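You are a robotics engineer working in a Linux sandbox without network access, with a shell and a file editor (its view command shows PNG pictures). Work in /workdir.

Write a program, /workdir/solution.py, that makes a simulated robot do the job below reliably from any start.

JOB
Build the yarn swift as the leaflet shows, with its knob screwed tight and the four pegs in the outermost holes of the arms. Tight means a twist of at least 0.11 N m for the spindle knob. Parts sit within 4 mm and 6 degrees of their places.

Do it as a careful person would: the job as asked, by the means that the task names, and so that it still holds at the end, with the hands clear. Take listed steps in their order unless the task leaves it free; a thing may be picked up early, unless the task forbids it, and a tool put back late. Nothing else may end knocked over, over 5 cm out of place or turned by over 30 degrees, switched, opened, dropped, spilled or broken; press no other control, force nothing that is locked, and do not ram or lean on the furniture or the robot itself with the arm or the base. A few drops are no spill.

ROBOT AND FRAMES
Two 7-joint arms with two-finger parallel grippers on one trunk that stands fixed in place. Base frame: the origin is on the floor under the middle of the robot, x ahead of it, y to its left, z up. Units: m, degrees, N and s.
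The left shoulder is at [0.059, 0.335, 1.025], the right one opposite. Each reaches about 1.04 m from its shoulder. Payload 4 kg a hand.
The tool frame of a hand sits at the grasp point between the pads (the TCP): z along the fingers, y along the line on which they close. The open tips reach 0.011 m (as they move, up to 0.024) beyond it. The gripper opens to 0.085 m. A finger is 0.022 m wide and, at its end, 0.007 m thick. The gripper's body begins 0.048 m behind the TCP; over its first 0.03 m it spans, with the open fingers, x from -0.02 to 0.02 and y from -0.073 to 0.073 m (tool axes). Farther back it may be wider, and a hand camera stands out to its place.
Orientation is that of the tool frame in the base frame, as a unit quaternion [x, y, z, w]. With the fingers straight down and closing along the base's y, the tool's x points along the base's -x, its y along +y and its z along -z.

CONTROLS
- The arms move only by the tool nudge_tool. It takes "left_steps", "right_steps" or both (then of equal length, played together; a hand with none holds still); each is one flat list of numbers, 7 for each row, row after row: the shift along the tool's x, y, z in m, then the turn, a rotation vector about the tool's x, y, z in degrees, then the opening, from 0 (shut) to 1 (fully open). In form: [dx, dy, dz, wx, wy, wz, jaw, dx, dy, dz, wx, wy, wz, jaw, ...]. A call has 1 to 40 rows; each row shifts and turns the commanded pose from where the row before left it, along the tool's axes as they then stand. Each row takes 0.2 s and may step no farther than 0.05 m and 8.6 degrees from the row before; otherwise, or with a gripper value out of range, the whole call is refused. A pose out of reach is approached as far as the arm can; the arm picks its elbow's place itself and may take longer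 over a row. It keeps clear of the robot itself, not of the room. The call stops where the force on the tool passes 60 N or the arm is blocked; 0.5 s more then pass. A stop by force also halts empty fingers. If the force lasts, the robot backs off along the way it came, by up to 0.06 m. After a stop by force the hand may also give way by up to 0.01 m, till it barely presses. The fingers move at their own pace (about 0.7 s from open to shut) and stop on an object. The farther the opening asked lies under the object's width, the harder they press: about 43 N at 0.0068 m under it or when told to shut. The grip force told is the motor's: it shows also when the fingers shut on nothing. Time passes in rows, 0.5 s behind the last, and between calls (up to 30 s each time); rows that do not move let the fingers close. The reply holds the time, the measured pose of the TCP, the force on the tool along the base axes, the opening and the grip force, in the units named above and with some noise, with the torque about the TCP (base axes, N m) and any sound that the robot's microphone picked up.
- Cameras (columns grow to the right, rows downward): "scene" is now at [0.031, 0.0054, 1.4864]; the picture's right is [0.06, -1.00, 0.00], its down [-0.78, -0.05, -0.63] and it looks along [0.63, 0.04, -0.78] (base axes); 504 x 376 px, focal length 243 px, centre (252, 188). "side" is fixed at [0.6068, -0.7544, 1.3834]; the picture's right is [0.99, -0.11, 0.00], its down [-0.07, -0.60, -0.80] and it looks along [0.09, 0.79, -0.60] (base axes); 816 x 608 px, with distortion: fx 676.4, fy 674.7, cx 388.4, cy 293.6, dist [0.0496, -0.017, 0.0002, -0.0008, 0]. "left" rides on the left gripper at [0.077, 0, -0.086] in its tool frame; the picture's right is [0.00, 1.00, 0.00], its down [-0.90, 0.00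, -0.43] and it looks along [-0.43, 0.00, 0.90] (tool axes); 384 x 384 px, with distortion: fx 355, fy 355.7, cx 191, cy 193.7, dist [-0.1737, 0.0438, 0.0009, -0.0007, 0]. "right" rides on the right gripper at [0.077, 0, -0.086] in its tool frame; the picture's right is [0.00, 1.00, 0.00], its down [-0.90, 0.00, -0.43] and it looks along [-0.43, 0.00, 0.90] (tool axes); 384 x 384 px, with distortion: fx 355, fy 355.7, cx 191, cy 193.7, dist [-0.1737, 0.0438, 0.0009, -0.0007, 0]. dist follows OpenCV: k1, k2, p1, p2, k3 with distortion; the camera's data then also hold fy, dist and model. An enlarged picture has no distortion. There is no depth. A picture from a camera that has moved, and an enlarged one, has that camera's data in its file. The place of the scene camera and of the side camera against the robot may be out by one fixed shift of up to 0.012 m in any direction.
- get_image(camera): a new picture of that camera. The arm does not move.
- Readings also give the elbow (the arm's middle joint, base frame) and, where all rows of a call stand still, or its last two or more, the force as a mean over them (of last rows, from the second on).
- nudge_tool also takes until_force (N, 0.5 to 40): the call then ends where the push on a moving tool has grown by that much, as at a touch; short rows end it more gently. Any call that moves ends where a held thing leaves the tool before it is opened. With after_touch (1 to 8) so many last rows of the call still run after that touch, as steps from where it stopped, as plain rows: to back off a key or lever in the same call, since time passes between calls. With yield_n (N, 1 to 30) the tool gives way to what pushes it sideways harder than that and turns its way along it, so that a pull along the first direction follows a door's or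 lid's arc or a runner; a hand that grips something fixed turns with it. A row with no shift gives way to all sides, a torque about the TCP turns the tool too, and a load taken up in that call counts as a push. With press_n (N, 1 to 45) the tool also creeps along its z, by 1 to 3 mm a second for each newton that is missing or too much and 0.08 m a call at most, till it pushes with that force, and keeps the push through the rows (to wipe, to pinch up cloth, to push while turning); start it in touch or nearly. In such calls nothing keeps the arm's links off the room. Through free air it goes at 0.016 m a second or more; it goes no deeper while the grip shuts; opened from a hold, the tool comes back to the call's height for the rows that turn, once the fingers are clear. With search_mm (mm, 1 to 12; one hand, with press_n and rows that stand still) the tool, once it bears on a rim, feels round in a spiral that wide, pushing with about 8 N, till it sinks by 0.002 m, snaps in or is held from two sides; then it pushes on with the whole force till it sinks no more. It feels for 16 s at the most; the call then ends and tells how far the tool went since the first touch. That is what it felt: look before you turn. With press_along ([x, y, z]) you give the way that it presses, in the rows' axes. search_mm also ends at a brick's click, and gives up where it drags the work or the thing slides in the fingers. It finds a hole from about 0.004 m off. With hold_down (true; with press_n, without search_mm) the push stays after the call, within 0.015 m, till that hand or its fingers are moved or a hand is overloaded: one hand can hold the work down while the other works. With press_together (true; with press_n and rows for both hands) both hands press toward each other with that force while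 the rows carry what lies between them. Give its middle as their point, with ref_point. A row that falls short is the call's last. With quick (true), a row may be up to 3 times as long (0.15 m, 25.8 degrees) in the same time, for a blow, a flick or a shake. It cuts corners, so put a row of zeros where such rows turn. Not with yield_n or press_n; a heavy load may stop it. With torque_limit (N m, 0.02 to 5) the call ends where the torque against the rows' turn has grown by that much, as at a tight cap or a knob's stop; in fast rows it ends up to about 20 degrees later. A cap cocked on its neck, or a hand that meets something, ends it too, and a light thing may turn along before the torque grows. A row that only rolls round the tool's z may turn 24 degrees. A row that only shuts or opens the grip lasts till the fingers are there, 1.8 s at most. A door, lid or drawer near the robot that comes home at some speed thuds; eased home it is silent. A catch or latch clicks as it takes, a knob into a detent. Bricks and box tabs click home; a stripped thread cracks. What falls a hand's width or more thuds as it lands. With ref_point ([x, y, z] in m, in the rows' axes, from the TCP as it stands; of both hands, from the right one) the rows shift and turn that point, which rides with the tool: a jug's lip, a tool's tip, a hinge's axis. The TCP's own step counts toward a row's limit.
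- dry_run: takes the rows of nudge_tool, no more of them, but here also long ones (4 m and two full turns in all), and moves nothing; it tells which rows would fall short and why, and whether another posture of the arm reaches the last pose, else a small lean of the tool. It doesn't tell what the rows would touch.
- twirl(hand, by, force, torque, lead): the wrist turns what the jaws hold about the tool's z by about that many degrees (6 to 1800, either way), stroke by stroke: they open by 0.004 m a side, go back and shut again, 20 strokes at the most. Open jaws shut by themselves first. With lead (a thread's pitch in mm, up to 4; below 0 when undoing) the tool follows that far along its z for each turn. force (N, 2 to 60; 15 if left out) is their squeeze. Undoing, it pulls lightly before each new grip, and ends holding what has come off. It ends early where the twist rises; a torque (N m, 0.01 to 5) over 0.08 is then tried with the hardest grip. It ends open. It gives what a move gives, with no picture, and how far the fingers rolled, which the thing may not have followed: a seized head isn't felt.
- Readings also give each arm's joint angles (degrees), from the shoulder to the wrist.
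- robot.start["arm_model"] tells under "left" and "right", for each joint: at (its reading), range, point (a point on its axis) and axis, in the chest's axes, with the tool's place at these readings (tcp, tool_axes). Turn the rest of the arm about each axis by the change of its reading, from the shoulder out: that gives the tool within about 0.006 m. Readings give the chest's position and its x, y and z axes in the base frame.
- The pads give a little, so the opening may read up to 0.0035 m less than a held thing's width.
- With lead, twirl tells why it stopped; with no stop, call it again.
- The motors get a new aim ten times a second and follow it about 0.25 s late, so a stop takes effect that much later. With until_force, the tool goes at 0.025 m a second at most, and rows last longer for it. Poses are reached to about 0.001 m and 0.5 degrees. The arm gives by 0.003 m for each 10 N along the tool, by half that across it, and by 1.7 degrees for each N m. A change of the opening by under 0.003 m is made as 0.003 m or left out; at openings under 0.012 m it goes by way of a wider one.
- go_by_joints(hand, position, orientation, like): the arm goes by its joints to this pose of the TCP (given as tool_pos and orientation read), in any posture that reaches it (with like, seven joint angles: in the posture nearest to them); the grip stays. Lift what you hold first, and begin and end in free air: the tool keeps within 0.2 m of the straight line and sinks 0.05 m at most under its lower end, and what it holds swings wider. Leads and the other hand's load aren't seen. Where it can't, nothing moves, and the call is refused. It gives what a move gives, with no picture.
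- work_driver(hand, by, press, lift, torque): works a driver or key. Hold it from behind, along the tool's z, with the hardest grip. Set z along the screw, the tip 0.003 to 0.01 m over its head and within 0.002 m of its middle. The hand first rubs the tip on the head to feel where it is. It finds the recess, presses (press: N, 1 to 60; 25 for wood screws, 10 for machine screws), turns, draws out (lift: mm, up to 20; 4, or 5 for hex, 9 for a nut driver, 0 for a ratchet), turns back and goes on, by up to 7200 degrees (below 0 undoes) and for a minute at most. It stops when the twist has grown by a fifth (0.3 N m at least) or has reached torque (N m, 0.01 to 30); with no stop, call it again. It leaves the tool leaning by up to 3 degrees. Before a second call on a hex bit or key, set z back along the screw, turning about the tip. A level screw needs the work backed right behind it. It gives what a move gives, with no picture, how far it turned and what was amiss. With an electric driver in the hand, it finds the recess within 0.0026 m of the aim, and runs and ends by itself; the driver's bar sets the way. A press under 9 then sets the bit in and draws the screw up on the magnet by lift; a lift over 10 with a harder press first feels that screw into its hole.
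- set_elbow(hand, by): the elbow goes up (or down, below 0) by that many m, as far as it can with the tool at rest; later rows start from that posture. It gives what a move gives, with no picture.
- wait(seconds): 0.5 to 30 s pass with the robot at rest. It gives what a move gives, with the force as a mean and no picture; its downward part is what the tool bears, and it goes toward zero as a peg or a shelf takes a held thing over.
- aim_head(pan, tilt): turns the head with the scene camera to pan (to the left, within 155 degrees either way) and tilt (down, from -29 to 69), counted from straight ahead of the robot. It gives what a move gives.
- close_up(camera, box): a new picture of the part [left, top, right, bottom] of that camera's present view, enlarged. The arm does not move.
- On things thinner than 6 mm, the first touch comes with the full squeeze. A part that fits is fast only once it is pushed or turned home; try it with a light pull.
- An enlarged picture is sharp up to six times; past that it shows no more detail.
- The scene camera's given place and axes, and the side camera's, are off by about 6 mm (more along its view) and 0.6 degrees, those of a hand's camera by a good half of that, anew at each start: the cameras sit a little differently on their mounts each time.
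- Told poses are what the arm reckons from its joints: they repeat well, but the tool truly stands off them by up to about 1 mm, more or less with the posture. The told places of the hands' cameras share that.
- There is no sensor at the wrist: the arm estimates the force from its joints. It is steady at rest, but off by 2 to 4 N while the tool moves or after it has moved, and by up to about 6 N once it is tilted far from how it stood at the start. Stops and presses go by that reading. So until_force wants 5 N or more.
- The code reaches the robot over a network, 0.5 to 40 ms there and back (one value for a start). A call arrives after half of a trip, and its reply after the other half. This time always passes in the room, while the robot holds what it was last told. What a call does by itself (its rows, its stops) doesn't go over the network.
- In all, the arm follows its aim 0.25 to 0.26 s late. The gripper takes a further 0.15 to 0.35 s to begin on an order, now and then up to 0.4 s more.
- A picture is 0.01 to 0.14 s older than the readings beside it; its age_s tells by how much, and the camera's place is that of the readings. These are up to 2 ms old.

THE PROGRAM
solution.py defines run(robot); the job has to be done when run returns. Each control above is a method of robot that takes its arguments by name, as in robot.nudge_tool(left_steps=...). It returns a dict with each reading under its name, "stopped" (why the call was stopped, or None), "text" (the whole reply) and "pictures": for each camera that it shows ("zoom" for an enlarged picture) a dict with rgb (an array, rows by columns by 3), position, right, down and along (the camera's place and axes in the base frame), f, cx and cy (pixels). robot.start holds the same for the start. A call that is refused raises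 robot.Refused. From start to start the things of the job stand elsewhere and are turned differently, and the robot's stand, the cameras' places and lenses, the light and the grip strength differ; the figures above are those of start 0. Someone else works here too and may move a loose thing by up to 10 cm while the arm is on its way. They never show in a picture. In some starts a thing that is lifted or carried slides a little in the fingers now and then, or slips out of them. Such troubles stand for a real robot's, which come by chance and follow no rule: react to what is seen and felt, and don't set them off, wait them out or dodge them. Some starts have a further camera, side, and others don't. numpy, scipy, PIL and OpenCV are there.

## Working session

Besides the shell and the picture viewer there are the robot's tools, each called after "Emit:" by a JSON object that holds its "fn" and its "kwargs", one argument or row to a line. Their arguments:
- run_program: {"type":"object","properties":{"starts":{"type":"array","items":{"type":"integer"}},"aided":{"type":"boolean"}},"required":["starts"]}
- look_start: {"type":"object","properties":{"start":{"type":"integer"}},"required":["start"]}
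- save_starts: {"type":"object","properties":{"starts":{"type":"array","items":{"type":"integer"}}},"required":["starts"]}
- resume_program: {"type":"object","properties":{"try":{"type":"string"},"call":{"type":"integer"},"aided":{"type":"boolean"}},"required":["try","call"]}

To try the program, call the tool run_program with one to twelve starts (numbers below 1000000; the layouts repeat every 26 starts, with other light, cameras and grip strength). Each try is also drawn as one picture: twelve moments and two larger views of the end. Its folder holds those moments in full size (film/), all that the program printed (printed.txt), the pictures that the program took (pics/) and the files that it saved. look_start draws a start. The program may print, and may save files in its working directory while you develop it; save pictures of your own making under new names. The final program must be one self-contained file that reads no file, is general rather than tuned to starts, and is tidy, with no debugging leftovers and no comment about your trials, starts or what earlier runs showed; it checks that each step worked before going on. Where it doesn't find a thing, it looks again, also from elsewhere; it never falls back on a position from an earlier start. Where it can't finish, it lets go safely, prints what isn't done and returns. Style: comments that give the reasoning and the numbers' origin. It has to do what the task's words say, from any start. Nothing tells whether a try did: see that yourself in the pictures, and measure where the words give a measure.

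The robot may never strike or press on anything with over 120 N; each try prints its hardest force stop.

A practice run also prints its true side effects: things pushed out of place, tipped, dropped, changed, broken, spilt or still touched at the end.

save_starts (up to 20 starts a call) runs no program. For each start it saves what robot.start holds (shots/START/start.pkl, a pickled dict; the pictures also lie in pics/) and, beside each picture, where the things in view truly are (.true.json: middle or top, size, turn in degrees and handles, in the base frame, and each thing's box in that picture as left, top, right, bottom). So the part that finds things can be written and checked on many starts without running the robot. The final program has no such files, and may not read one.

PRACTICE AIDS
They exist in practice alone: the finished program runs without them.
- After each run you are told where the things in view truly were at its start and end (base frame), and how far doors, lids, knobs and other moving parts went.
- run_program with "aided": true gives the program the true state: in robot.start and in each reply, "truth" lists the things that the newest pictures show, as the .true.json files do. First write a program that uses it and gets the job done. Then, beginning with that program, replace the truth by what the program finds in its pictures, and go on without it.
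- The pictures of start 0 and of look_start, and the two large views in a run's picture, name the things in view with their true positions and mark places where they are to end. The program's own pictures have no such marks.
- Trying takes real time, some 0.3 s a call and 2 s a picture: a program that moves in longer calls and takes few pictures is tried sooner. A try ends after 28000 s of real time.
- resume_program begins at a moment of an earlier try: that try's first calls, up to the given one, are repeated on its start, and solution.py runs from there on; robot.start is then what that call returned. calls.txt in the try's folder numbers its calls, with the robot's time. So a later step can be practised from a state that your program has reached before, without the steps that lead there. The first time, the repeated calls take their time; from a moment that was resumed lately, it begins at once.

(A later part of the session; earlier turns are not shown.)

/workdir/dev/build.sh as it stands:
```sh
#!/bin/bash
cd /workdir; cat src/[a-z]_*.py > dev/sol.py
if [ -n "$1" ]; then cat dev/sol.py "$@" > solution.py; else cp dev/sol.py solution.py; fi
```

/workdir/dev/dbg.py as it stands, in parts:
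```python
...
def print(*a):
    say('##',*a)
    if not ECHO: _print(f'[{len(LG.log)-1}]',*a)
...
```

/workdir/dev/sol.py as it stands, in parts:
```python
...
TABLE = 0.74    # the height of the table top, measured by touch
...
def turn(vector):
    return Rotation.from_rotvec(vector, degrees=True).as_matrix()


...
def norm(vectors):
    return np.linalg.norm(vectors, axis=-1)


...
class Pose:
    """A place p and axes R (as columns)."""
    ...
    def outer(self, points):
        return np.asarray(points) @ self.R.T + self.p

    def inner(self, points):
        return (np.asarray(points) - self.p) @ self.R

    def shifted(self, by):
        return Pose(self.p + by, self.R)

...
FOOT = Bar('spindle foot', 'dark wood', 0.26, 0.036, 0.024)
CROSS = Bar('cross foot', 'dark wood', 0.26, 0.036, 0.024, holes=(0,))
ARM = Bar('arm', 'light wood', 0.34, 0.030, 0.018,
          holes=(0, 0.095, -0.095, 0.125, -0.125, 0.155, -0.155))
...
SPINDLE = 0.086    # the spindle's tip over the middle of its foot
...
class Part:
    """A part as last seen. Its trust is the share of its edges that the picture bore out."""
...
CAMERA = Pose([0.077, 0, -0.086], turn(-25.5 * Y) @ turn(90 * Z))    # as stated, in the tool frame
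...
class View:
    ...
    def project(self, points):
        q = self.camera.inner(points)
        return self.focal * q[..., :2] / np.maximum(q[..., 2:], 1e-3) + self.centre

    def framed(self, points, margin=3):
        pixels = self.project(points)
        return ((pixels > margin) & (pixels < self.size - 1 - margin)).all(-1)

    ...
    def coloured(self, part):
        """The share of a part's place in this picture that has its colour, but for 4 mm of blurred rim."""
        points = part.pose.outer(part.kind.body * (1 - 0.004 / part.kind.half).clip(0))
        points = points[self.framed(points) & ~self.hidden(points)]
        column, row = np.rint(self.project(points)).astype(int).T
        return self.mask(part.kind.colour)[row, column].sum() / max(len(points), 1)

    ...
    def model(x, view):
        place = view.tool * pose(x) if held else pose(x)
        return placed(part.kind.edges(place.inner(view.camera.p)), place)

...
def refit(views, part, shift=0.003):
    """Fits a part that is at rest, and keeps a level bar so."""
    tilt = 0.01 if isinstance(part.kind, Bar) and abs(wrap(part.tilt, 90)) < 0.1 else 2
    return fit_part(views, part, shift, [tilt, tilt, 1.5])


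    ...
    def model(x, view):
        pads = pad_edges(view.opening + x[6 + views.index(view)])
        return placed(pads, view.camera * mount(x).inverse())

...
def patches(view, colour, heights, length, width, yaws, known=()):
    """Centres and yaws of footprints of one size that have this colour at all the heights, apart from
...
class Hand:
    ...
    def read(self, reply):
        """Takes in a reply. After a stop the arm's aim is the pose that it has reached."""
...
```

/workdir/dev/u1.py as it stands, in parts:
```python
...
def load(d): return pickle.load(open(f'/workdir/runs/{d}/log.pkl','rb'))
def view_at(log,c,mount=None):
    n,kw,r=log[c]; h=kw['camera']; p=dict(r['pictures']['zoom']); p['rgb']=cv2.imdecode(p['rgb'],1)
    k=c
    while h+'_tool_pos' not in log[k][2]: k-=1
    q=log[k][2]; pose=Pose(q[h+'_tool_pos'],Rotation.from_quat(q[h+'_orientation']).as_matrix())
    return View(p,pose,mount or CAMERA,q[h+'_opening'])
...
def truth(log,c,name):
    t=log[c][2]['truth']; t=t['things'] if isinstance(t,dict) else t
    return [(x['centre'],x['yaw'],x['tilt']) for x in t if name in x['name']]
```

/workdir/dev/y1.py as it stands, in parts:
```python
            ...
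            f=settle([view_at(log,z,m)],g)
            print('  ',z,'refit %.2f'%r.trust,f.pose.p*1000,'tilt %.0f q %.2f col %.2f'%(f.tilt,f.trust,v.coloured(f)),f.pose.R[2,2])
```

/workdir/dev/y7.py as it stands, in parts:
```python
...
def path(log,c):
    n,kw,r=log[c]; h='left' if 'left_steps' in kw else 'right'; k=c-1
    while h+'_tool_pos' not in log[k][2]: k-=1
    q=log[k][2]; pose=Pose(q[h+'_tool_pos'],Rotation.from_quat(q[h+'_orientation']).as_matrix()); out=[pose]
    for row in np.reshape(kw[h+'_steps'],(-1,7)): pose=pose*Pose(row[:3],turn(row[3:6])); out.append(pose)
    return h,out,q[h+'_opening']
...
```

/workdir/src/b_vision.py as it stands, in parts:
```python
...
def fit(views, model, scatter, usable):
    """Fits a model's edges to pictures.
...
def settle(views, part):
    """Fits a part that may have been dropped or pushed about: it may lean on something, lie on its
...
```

```bash
cd /workdir && python3 dev/show.py 071_start100 238:254 -l | cut -c1-200; python3 - <<'EOF'
import sys; sys.path.insert(0,'/workdir/dev')
from u1 import *
log=load('071_start100')
for c in range(240,248):
    n,kw,r=log[c]
    if 'left_steps' in kw: print(c,np.array(kw['left_steps']).reshape(-1,7)[[0,1,-3,-1] if len(kw['left_steps'])>28 else slice(None)]*[1000,1000,1000,1,1,1,1],r['left_force'],r['left_moment'],r['left_grip_force'],r['left_opening'])
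    if 'truth' in r: print(c,truth(log,c,'yarn peg'),truth(log,c,'swift arm'),truth(log,c,'spindle foot'))
EOF
```

```text
238 close_up left 0.0 None None None {'box': [150, 183, 244, 277]}  []
239 dry_run left 0.0 None None None {'left_steps': 5}  []
240 nudge_tool left 1609.0 [0.517, -0.14, 0.9387] 0.0359 [0.0, -1.7, -0.6] {'left_steps': 1}  []
241 nudge_tool left 1611.0 [0.5189, -0.1409, 0.9382] 0.0359 [0.0, -0.9, 0.0] {'left_steps': 7}  []
242 nudge_tool left 1614.7 [0.5189, -0.1413, 0.8857] 0.0359 [0.9, -1.0, 0.8] {'left_steps': 16, 'until_force': 6}  []
243 close_up left 0.0 None None None {'box': [129, 185, 268, 324]}  []
244 nudge_tool left 1616.2 [0.5189, -0.1414, 0.8859] 0.0161 [0.9, -1.1, 0.9] {'left_steps': 1}  []
245 nudge_tool left 1618.7 [0.504, -0.1181, 0.8862] 0.0161 [-0.2, -0.4, -1.3] {'left_steps': 10}  []
246 nudge_tool left 1619.8 [0.504, -0.1181, 0.8863] 0.0317 [-0.3, -1.2, -1.1] {'left_steps': 1}  []
247 nudge_tool left 1621.4 [0.5035, -0.1182, 0.9365] 0.0317 [0.9, -1.2, -1.3] {'left_steps': 5}  []
248 nudge_tool left 1623.3 [0.5043, -0.1179, 0.9398] 0.0317 [-0.7, -0.5, 0.3] {'left_steps': 7}  []
249 nudge_tool left 1628.5 [0.58, 0.3996, 1.0304] 0.0317 [0.4, -3.2, 0.5] {'left_steps': 23}  []
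250 nudge_tool right 1629.6 [0.5801, -0.4, 1.0297] 0.0848 [1.8, -0.5, 0.2] {'right_steps': 3}  []
251 go_by_joints right 1630.4 [0.5801, -0.4, 1.0296] 0.0848 [1.7, -0.5, 0.1] {'position': [0.58, -0.4, 1.03]}  []
252 nudge_tool right 1633.9 [0.5495, -0.1176, 1.0301] 0.0848 [1.2, 0.5, 0.5] {'right_steps': 15}  []
253 nudge_tool right 1634.7 [0.5495, -0.1176, 1.0302] 0.0848 [1.1, 0.4, 0.5] {'right_steps': 1}  []
254 close_up right 0.0 None None None {'box': [0, 0, 384, 384]}  []
240 [[0.   0.   0.   0.   0.   0.   0.42]] [0.0, -1.7, -0.6] [0.17, 0.15, 0.01] 0.2 0.0359
240 [([0.743, 0.082, 0.847], 150.0, 0), ([0.879, -0.061, 0.748], -3.0, 90), ([0.526, -0.141, 0.849], 59.0, 0), ([0.526, 0.082, 0.848], 135.0, 0)] [([0.634, -0.03, 0.809], 134.0, 0), ([0.634, -0.03, 0.809], -135.0, 180)] [([0.633, -0.03, 0.789], -89.0, 0)]
241 [[ 0.    0.    0.    0.    0.    0.    0.42]
 [ 0.    0.    0.    0.    0.    0.    0.42]
 [-0.4   0.    0.9  -0.    0.   -0.    0.42]
 [-0.    0.    0.   -0.    0.   -0.    0.42]] [0.0, -0.9, 0.0] [0.05, 0.09, -0.01] 0.0 0.0359
241 [([0.743, 0.082, 0.847], 150.0, 0), ([0.879, -0.061, 0.748], -3.0, 90), ([0.526, -0.141, 0.849], 59.0, 0), ([0.526, 0.082, 0.848], 135.0, 0)] [([0.634, -0.03, 0.809], 134.0, 0), ([0.634, -0.03, 0.809], -135.0, 180)] [([0.633, -0.03, 0.789], -89.0, 0)]
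242 [[-1.4   0.    3.4  -0.    0.   -0.    0.42]
 [-1.4   0.    3.5  -0.    0.   -0.    0.42]
 [-1.4   0.    3.4  -0.    0.   -0.    0.42]
 [ 0.    0.    0.   -0.    0.   -0.    0.42]] [0.9, -1.0, 0.8] [0.15, 0.23, 0.21] 0.1 0.0359
242 [([0.743, 0.082, 0.847], 150.0, 0), ([0.879, -0.061, 0.748], -3.0, 90), ([0.526, -0.141, 0.849], 59.0, 0), ([0.526, 0.082, 0.848], 135.0, 0)] [([0.634, -0.03, 0.809], 134.0, 0), ([0.634, -0.03, 0.809], -135.0, 180)] [([0.633, -0.03, 0.789], -89.0, 0)]
243 [([0.743, 0.082, 0.847], 150.0, 0), ([0.879, -0.061, 0.748], -3.0, 90), ([0.526, -0.141, 0.849], 59.0, 0), ([0.526, 0.082, 0.848], 135.0, 0)] [([0.634, -0.03, 0.809], 134.0, 0), ([0.634, -0.03, 0.809], -135.0, 180)] [([0.633, -0.03, 0.789], -89.0, 0)]
244 [[0. 0. 0. 0. 0. 0. 0.]] [0.9, -1.1, 0.9] [0.16, 0.24, 0.21] 28.1 0.0161
244 [([0.743, 0.081, 0.847], 150.0, 0), ([0.879, -0.061, 0.748], -3.0, 90), ([0.526, -0.141, 0.848], 59.0, 0), ([0.526, 0.082, 0.847], 135.0, 0)] [([0.634, -0.03, 0.809], 134.0, 0), ([0.634, -0.03, 0.809], -135.0, 180)] [([0.633, -0.03, 0.789], -89.0, 0)]
245 [[ 0.   0.   0.   0.   0.   0.   0. ]
 [-1.8 -3.  -0.7 -2.4  0.   6.   0. ]
 [-3.7 -1.9 -1.6 -2.4  0.   5.9  0. ]
 [-0.  -0.   0.  -0.   0.   0.   0. ]] [-0.2, -0.4, -1.3] [0.09, -0.08, -0.05] 27.9 0.0161
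245 [([0.76, 0.035, 0.765], -3.0, 62), ([0.879, -0.061, 0.748], -3.0, 90), ([0.512, -0.125, 0.85], 15.0, 8), ([0.621, 0.071, 0.806], 45.0, 137)] [([0.634, -0.028, 0.809], 131.0, 0), ([0.634, -0.028, 0.809], -140.0, 179)] [([0.634, -0.027, 0.789], -89.0, 0)]
246 [[0.   0.   0.   0.   0.   0.   0.38]] [-0.3, -1.2, -1.1] [0.07, -0.05, 0.02] 0.0 0.0317
246 [([0.766, 0.04, 0.748], -30.0, 90), ([0.879, -0.061, 0.748], -3.0, 90), ([0.515, -0.127, 0.844], 164.0, 6), ([0.507, 0.054, 0.748], 22.0, 90)] [([0.635, -0.023, 0.809], 131.0, 0), ([0.635, -0.023, 0.809], -138.0, 178)] [([0.635, -0.024, 0.789], -89.0, 0)]
247 [[  6.2   -0.   -15.4    0.     0.     0.     0.38]
 [  6.3   -0.   -15.5    0.     0.     0.     0.38]
 [  6.2   -0.   -15.4    0.     0.     0.     0.38]
 [ -0.    -0.    -0.     0.     0.     0.     0.38]] [0.9, -1.2, -1.3] [0.17, 0.13, -0.09] 0.0 0.0317
247 [([0.765, 0.04, 0.748], -30.0, 90), ([0.879, -0.061, 0.748], -3.0, 90), ([0.654, -0.401, 0.773], -16.0, 89), ([0.491, 0.047, 0.748], 24.0, 90)] [([0.638, -0.024, 0.809], -164.0, 0), ([0.638, -0.024, 0.809], -73.0, 180)] [([0.638, -0.024, 0.789], -89.0, 0)]
```

View /workdir/pics/m.png

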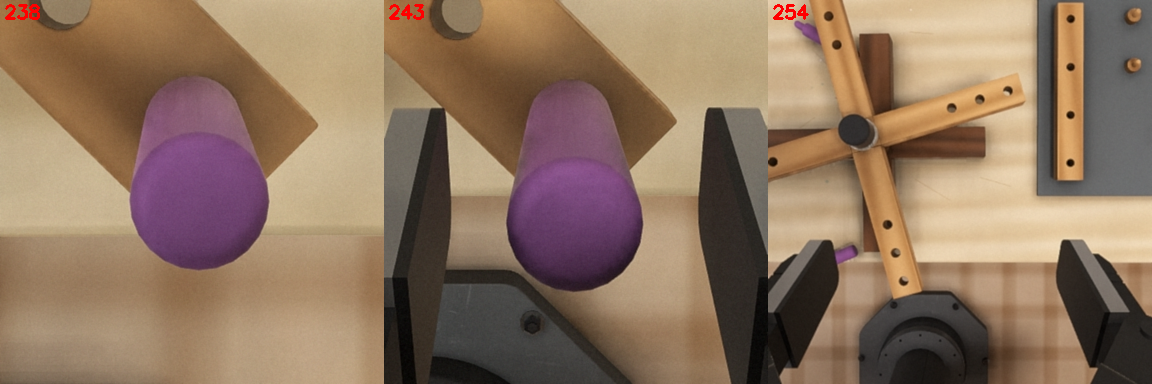

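```bash
cd /workdir && dev/build.sh && cat > dev/n3.py <<'EOF'
from u1 import *
import re
for run in sys.argv[1:]:
    log=load(run); ms=[np.array(m.split(),float)/1000 for m in re.findall(r'mount True \[([^\]]*)\]',open(f'/workdir/runs/{run}/detail.txt').read())]
    for c,(n,kw,r) in enumerate(log):
        if n!='close_up' or kw['box']!=[0,0,384,384] or c>420: continue
        mount=Pose(CAMERA.p+ms[kw['camera']=='right'],CAMERA.R); view=view_at(log,c,mount)
        if view.tool.p[2]<1.02: continue
        zs=[]; k=c+1
        while k<len(log) and log[k][0]=='close_up': zs.append(view_at(log,k,mount)); k+=1
        for model,choices in((FOOT,((FOOT,0),(CROSS,180))),(ARM,((ARM,0),(ARM,180)))):
          for centre,yaw in patches(view,model.colour,(TABLE+0.008,TABLE+model.height),model.length,model.width,range(0,180,3)):
            guess=Pose(centre+(TABLE+0.004+model.height/2)*Z,turn(yaw*Z)); marks=guess.outer([-0.04*X,0.04*X,SPINDLE*Z*(model is FOOT)])
            if not zs or not view.framed(marks,20).all(): continue
            lap=min(zs,key=lambda z:norm(z.project(marks.mean(0))-z.size/2))
            if norm(lap.project(marks.mean(0))-lap.size/2)>90: continue
            fits=[refit([view,lap],Part(k,guess*Pose(0*Z,turn(roll*X))),0.004) for k,roll in choices]
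            raised=guess.shifted((model.width-model.height)/2*Z)
            side=[refit([view,lap],Part(choices[1][0],raised*Pose(0*Z,turn(roll*X))),0.004) for roll in(90,-90)]
            f,s=max(b.trust for b in fits),max(b.trust for b in side)
            if f<0.76 or s>0.66: print(run,c,model.name[:3],(centre[:2]*1000).round(),yaw,'eye',(guess.inner(view.camera.p)[:2]*1000).round(),'flat',np.array([b.trust for b in fits]),'side',np.array([b.trust for b in side]),'col %.2f'%view.coloured(fits[0]))
EOF
python3 dev/n3.py 068_start106 068_start101 045_start52 038_start0 038_start2 038_start8
```

```text
068_start106 159 spi [704. 187.] 0 eye [ -3. -93.] flat [0.59 0.73] side [0.58 0.55] col 1.00
068_start106 159 spi [635. -26.] 90 eye [120. -66.] flat [0.59 0.47] side [0.55 0.43] col 0.95
068_start106 302 arm [707. 321.] 0 eye [  -6. -159.] flat [0.53 0.75] side [0.63 0.64] col 0.98
068_start106 354 arm [706. 318.] 0 eye [ -6. -90.] flat [0.57 0.74] side [0.52 0.51] col 1.00
068_start101 24 spi [705.  77.] 21 eye [-48.  66.] flat [0.69 0.55] side [0.35 0.47] col 0.99
045_start52 19 spi [695. 222.] 0 eye [-54. 159.] flat [0.83 0.68] side [0.68 0.72] col 0.98
045_start52 25 spi [691. 226.] 0 eye [ -51. -105.] flat [0.69 0.71] side [0.62 0.53] col 1.00
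045_start52 230 arm [689. 360.] 0 eye [   0. -156.] flat [0.68 0.88] side [0.69 0.68] col 0.98
038_start0 19 spi [692. 226.] 0 eye [-51. 156.] flat [0.83 0.73] side [0.71 0.69] col 0.97
038_start0 25 spi [689. 227.] 0 eye [ -48. -105.] flat [0.69 0.72] side [0.66 0.54] col 1.00
038_start0 36 arm [ 620. -256.] 0 eye [ 18. 156.] flat [0.39 0.38] side [0.5  0.46] col 0.65
038_start0 284 arm [690. 366.] 0 eye [   0. -159.] flat [0.67 0.92] side [0.71 0.63] col 0.94
038_start0 305 arm [667. 338.] 0 eye [-18. -45.] flat [0.82 0.96] side [0.67 0.61] col 0.95
038_start0 353 arm [699. 298.] 0 eye [ -9. -93.] flat [0.92 0.82] side [0.59 0.66] col 0.95
038_start0 353 arm [666. 340.] 0 eye [  24. -135.] flat [0.7  0.95] side [0.65 0.66] col 0.88
038_start0 378 arm [691. 298.] 0 eye [  0. -93.] flat [0.94 0.82] side [0.53 0.69] col 0.95
038_start0 378 arm [667. 340.] 0 eye [  24. -135.] flat [0.64 0.95] side [0.62 0.69] col 0.88
038_start0 403 arm [667. 340.] 0 eye [  24. -135.] flat [0.68 0.95] side [0.7  0.69] col 0.88
038_start2 92 spi [702. 185.] 0 eye [  0. -90.] flat [0.65 0.74] side [0.54 0.49] col 1.00
038_start2 92 spi [633. -28.] 90 eye [123. -69.] flat [0.73 0.46] side [0.51 0.39] col 0.93
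038_start8 19 arm [702. 288.] 0 eye [-60.  93.] flat [0.75 0.61] side [0.46 0.46] col 1.00
038_start8 24 spi [707. 223.] 0 eye [ -66. -102.] flat [0.64 0.68] side [0.56 0.51] col 1.00
038_start8 24 spi [702.  82.] 177 eye [ 63. -36.] flat [0.75 0.56] side [0.39 0.46] col 0.98
038_start8 24 arm [728. 292.] 0 eye [ -87. -171.] flat [0.44 0.49] side [0.57 0.55] col 0.98
038_start8 35 arm [ 617. -259.] 0 eye [ 21. 159.] flat [0.38 0.36] side [0.55 0.51] col 0.65
038_start8 85 spi [635. -18.] 90 eye [153. -78.] flat [0.44 0.45] side [0.5  0.51] col 0.94
038_start8 103 arm [709. 292.] 0 eye [-42. -69.] flat [0.75 0.59] side [0.52 0.56] col 0.99
038_start8 127 spi [737. 227.] 0 eye [-21. -90.] flat [0.66 0.75] side [0.56 0.42] col 1.00
038_start8 127 spi [637. -17.] 93 eye [150. -87.] flat [0.49 0.47] side [0.33 0.47] col 0.91
038_start8 195 spi [636. -30.] 90 eye [-27. -66.] flat [0.73 0.54] side [0.45 0.46] col 0.97
038_start8 243 spi [632. -26.] 90 eye [-45.  -0.] flat [0.97 0.74] side [0.68 0.59] col 0.98
038_start8 243 spi [734. -32.] 90 eye [-39. 102.] flat [0.7  0.74] side [0.4  0.64] col 1.00
038_start8 243 arm [ 614. -257.] 0 eye [ 18. 186.] flat [0.42 0.38] side [0.47 0.47] col 0.66
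038_start8 259 spi [735. -34.] 90 eye [  9. 153.] flat [0.61 0.71] side [0.58 0.62] col 0.99
038_start8 287 spi [734. -33.] 90 eye [ 51. 105.] flat [0.67 0.75] side [0.4  0.64] col 1.00
038_start8 304 spi [735. -34.] 90 eye [  9. 153.] flat [0.54 0.76] side [0.52 0.63] col 1.00
038_start8 332 spi [734. -32.] 90 eye [ 51. 105.] flat [0.7  0.74] side [0.41 0.69] col 1.00
038_start8 349 spi [735. -34.] 90 eye [  9. 153.] flat [0.54 0.72] side [0.5 0.6] col 0.99
038_start8 377 spi [734. -32.] 90 eye [ 51. 105.] flat [0.68 0.75] side [0.41 0.7 ] col 1.00
```

```bash
cd /workdir; grep -n "def turn_arms" -A75 src/e_handler.py
```

```text
412:    def turn_arms(self, angle):
413-        """Turns the swift's arms, which spin freely, by up to a right angle. Once there are pegs, it leads
414-        one of those round, since a finger that meets an arm can jolt them out. The handle that passes
415-        nearest to the robot comes first."""
416-        table, hub = self.table, self.table.built[0].pose.p
417-        pegs = sorted(table.pegs, key=lambda peg: peg.pose.turned(turn(angle / 2 * Z), hub).p[0])
418-        for handle in pegs or sorted(table.arms, key=lambda arm: abs(wrap(arm.yaw + angle / 2, 180))):
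419-            end = handle.pose.turned(turn(angle * Z), hub)
420-            ready = (self.straddle(handle, end, UPRIGHT_GRIPS[PEG], table.obstacles(but=table.built)) if pegs
421-                     else self.straddle(handle, handle.pose, STEERING_GRIPS))
422-            if ready:
423-                hand, found, place = ready
424-                hand.clamp(handle.kind.width)
425-                twist = turn_vector(place.R @ hand.aim.R.T)[2] if pegs else angle
426-                centre = hub if pegs else found.pose.p
427-                way = []
428-                for share in np.linspace(0, 1, int(abs(angle) / 1.5) + 2):
429-                    shift = found.pose.turned(turn(share * angle * Z), centre).p - found.pose.p
430-                    way.append(hand.aim.turned(turn(share * twist * Z), found.pose.p).shifted(shift))
431-                table.move_swift(0 * Z, angle, LOWER_ARM)
432-                hand.move(*way)
433-                hand.let_go(handle.kind.width)
434-                return
435-        raise Trouble('the fingers have no room to turn the arms')
436-
437-    def slide_swift(self, shift):
438-        """Slides the swift over the table by the end of a foot, with the arms standing between the feet."""
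439-        table = self.table
440-        if table.arms and abs(skew := wrap(table.skew, 90)) > 10:
441-            self.turn_arms(-skew)
442-        passing = [table.obstacles(but=table.built) - share * shift for share in (0.5, 1)]
443-        for foot in table.feet:
444-            things = np.vstack([table.obstacles(but=[foot]), *passing])
445-            if ready := self.straddle(foot, foot.pose, SLIDING_GRIPS, things):
446-                hand = ready[0]
447-                hand.clamp(FOOT.width, FOOT.width - 0.002)    # the lightest grip
448-                table.move_swift(shift)
449-                hand.move(hand.aim.shifted(shift), step=0.004)
450-                hand.let_go(FOOT.width)
451-                return
452-        raise Trouble('the fingers have no room to slide the swift')
453-
454-    def slide_away(self, part):
455-        """Slides the swift's feet away from a part that lies among them, if they can go anywhere."""
456-        built = self.table.built
457-        if built and norm(part.pose.p - built[0].pose.p) < SWEEP + 0.06:
458-            if norm(shift := self.table.better_site(part)) > 0.01:
459-                self.slide_swift(shift)
460-                return True
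461-        return False
462-
463-    def shove(self, part, aim, shifts):
464-        """Moves the shut fingertips toward the point aim, and so the part by the first of the shifts for
465-        which they find room behind it. Tells whether there was one."""
466-        table, points, gripper = self.table, part.points, gripper_boxes(0)
467-        things, hand = table.obstacles(but=[part]), self.hand_for(part.pose.p)
468-        tools = [Pose(aim - reach(0) * axes[:, 2], axes) for lean in (10, 25, 40)
469-                 for axes in (tool_axes(azimuth, lean) for azimuth in range(-90, 91, 15))]
470-        tools = [tool.shifted((aim[2] - lowest(tool, gripper)) * Z) for tool in tools]
471-        for shift, tool in itertools.product(shifts, sorted(tools, key=hand.strain)):
472-            way = unit(shift)
473-            begin = tool.shifted((((points - part.pose.p) @ way).min() - 0.02) * way)
474-            end = begin.shifted(shift + 0.008 * way)
475-            if (hand.strain(begin) + hand.strain(end) < np.inf and clearance(begin, gripper, points) > 0.003
476-                    and all(clearance(blend(begin, end, share), gripper, things) > 0.003
477-                            for share in (0, 0.25, 0.5, 0.75, 1))
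478-                    and hand.can_reach(begin.shifted(0.08 * Z), begin, end)):
479-                hand.grip(0)
480-                self.travel(hand, begin.shifted(0.05 * Z))
481-                self.descend(hand, begin)
482-                hand.feel(hand.aim.shifted(end.p - begin.p))
483-                hand.move(hand.aim.shifted(-0.005 * way * (X + Y)))
484-                hand.rise(0.05)
485-                part.pose, table.felt = part.pose.shifted(shift * (X + Y)), []
486-                return True
487-        return False
```

```bash
cd /workdir; grep -n "def find_bars" -A90 src/b_vision.py; cat dev/ed.py; cat dev/build.sh
```

```text
281:def find_bars(view, choices, enlarge):
282-    """The bars whose laps a view from high above shows. Which of the choices (kind, roll) each one is
283-    shows only in an enlarged picture: the feet differ by the spindle's tip, the arms by their laps."""
284-    model = choices[0][0]
285-    found = []
286-    for centre, yaw in patches(view, model.colour, (TABLE + 0.008, TABLE + model.height),
287-                               model.length, model.width, range(0, 180, 3)):
288-        guess = Pose(centre + (TABLE + 0.004 + model.height / 2) * Z, turn(yaw * Z))
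289-        marks = guess.outer([-0.04 * X, 0.04 * X, SPINDLE * Z * (model is FOOT)])
290-        if not view.framed(marks, 20).all():
291-            continue
292-        lap = enlarge(marks)
293-        fits = [refit([view, lap], Part(kind, guess * Pose(0 * Z, turn(roll * X))), 0.004)
294-                for kind, roll in choices]
295-        if model is FOOT:
296-            tip = fit_part([lap], Part(Tip, fits[0].pose * Pose(SPINDLE * Z)), 0.0025, 0.01)
297-            bar = fits[0] if tip.trust > 0.5 else fits[1]
298-        else:
299-            bar = max(fits, key=lambda bar: refit([lap], bar, 0.001).trust)
300-        if bar.trust < 0.6:    # after a fall, it may lean on something or stand on its narrow side
301-            raised = guess.shifted((model.width - model.height) / 2 * Z)
302-            fits = [refit([view, lap], Part(bar.kind, raised * Pose(0 * Z, turn(roll * X))), 0.004)
303-                    for roll in (90, -90)]
304-            bar = max(settle([view, lap], bar), *fits, key=lambda bar: bar.trust - 0.2 * bar.on_edge)
305-        found.append(bar)
306-    return found
307-
308-
309-def spot_rounds(view, kind, known):
310-    """Rough guesses at the turned parts of one kind that a view from high above shows."""
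311-    # Pegs stand in their rack, washers lie on posts, the others on a board or on the table.
312-    bottom = TABLE + (0.022 if kind is PEG else 0.014 if kind is WASHER else 0.003)
313-    side = 0.85 * kind.width    # a square of about the circle's area
314-    bars = [part for part in known if isinstance(part.kind, Bar) and part.kind.colour == kind.colour]
315-    spots = patches(view, kind.colour, (bottom + 0.003, bottom + kind.height - 0.003), side, side, [0], bars)
316-    poses = [Pose(centre + (bottom + kind.height / 2) * Z) for centre, _ in spots]
317-    if kind is PEG:    # only a peg looks quite different when it has fallen over
318-        lying = patches(view, kind.colour, [TABLE + 0.011], kind.height, kind.width, range(0, 180, 6))
319-        poses += [Pose(centre + (TABLE + 0.011) * Z, turn(yaw * Z) @ turn(90 * Y)) for centre, yaw in lying]
320-    # The leaflet's pictures pass for any part but a peg.
321-    return [Part(kind, pose) for pose in poses
322-            if NEAREST < pose.p[0] and (pose.p[0] < LEAFLET - 0.04 or kind is PEG)]
def sub(f,a,b):
    s=open(f).read(); assert s.count(a)==1,(f,a,s.count(a)); open(f,'w').write(s.replace(a,b))
def span(f,a,b,new):
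    s=open(f).read(); assert s.count(a)==1,(f,a,s.count(a)); i=s.index(a); j=s.index(b,i+1) if b else len(s); open(f,'w').write(s[:i]+new+s[j:])
A,B,C,D,E,F=['/workdir/src/'+n for n in ('a_parts.py','b_vision.py','c_hand.py','d_table.py','e_handler.py','f_builder.py')]
#!/bin/bash
cd /workdir; cat src/[a-z]_*.py > dev/sol.py
if [ -n "$1" ]; then cat dev/sol.py "$@" > solution.py; else cp dev/sol.py solution.py; fi
```

```bash
cd /workdir; cp -r src dev/src_v13pre; cat > dev/e200.py <<'EOF'
import sys; sys.path.insert(0,'dev'); from ed import *
sub(E,"np.linspace(0, 1, int(abs(angle) / 1.5) + 2):","np.linspace(0, 1, int(max(abs(angle), abs(twist)) / 1.5) + 2):")
sub(B,"""            bar = max(settle([view, lap], bar), *fits, key=lambda bar: bar.trust - 0.2 * bar.on_edge)
""","""            # So narrow an outline also fits other things fairly well, so it has to fit closely.
            bar = max([settle([view, lap], bar)] + [fit for fit in fits if fit.trust > 0.8],
                      key=lambda bar: bar.trust - 0.2 * bar.on_edge)
""")
EOF
python3 dev/e200.py; dev/build.sh; awk 'length>110' solution.py; python3 -c "import ast;ast.parse(open('solution.py').read())"; python3 -m pyflakes solution.py; grep -n "def settle" -A30 src/b_vision.py; grep -n "on_edge" src/*.py; wc -l solution.py; ls runs | tail -20
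```

```text
203:def settle(views, part):
204-    """Fits a part that may have been dropped or pushed about: it may lean on something, lie on its
205-    side or on its head, or lie higher than the table, which is nearer along the line of sight."""
206-    kind, over = part.kind, Pose(0 * Z, turn(180 * X))
207-    best = refit(views, part, 0.004)
208-    if best.trust < 0.75 or part.tilt > 45:
209-        postures = [part.pose.R]
210-        if kind is PEG and part.tilt > 45:
211-            postures.append(part.pose.R @ over.R)
212-        elif kind in (SPACER, WASHER, KNOB):
213-            postures += [turn(tilt * way) for tilt, count in ((20, 6), (50, 12), (90, 12))
214-                         for way in spokes(count)]
215-        sight = between(Z, unit(views[0].camera.p - part.pose.p))
216-        for axes in postures:
217-            rough = fit_part(views, Part(kind, Pose(part.pose.p, axes)), [0.004, 0.004, 0.015], 6, sight)
218-            best = max(best, rough, key=lambda found: found.trust + 0.05 * (found.tilt < 6))
219-        sunk = max(TABLE - best.points[:, 2].min(), 0)    # depth is what one picture tells worst
220-        best.pose = best.pose.shifted(sight[:, 2] * sunk / sight[2, 2])
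221-    axis = best.pose.R[:, 2]
222-    if kind is KNOB and best.tilt < 45:
223-        upper_end = Pose(best.pose.p + np.sign(axis[2]) * kind.half[2] * axis, best.pose.R)
224-        if (fit_part(views, Part(Mouth, upper_end), 0.001, 0.01).trust > 0.5) == (axis[2] > 0):
225-            best.pose = best.pose * over
226-    # Where both ends are alike, the top is the one that the hand can raise: the upper or the nearer.
227-    elif kind in (SPACER, WASHER) and axis @ (Z - 0.3 * X) < 0:
228-        best.pose = best.pose * over
229-    return best
230-
231-
232-def fit_mount(views):
233-    """Where the camera truly sits on the hand, from how the finger pads look to it.
src/a_parts.py:294:    def on_edge(self):
src/b_vision.py:306:                      key=lambda bar: bar.trust - 0.2 * bar.on_edge)
src/e_handler.py:224:                            and (part.flipped == flipped or part.on_edge)), key=lambda part: part.pose.p[0])
src/f_builder.py:191:        if part.on_edge:
2056 solution.py
065_start96
065_start97
066_start83
067_start100
067_start101
067_start102
067_start103
067_start104
067_start105
067_start106
067_start107
067_start108
067_start83
067_start98
067_start99
068_start101
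068_start106
069_start106
070_start101
071_start100
python3.13: No module named pyflakes
```

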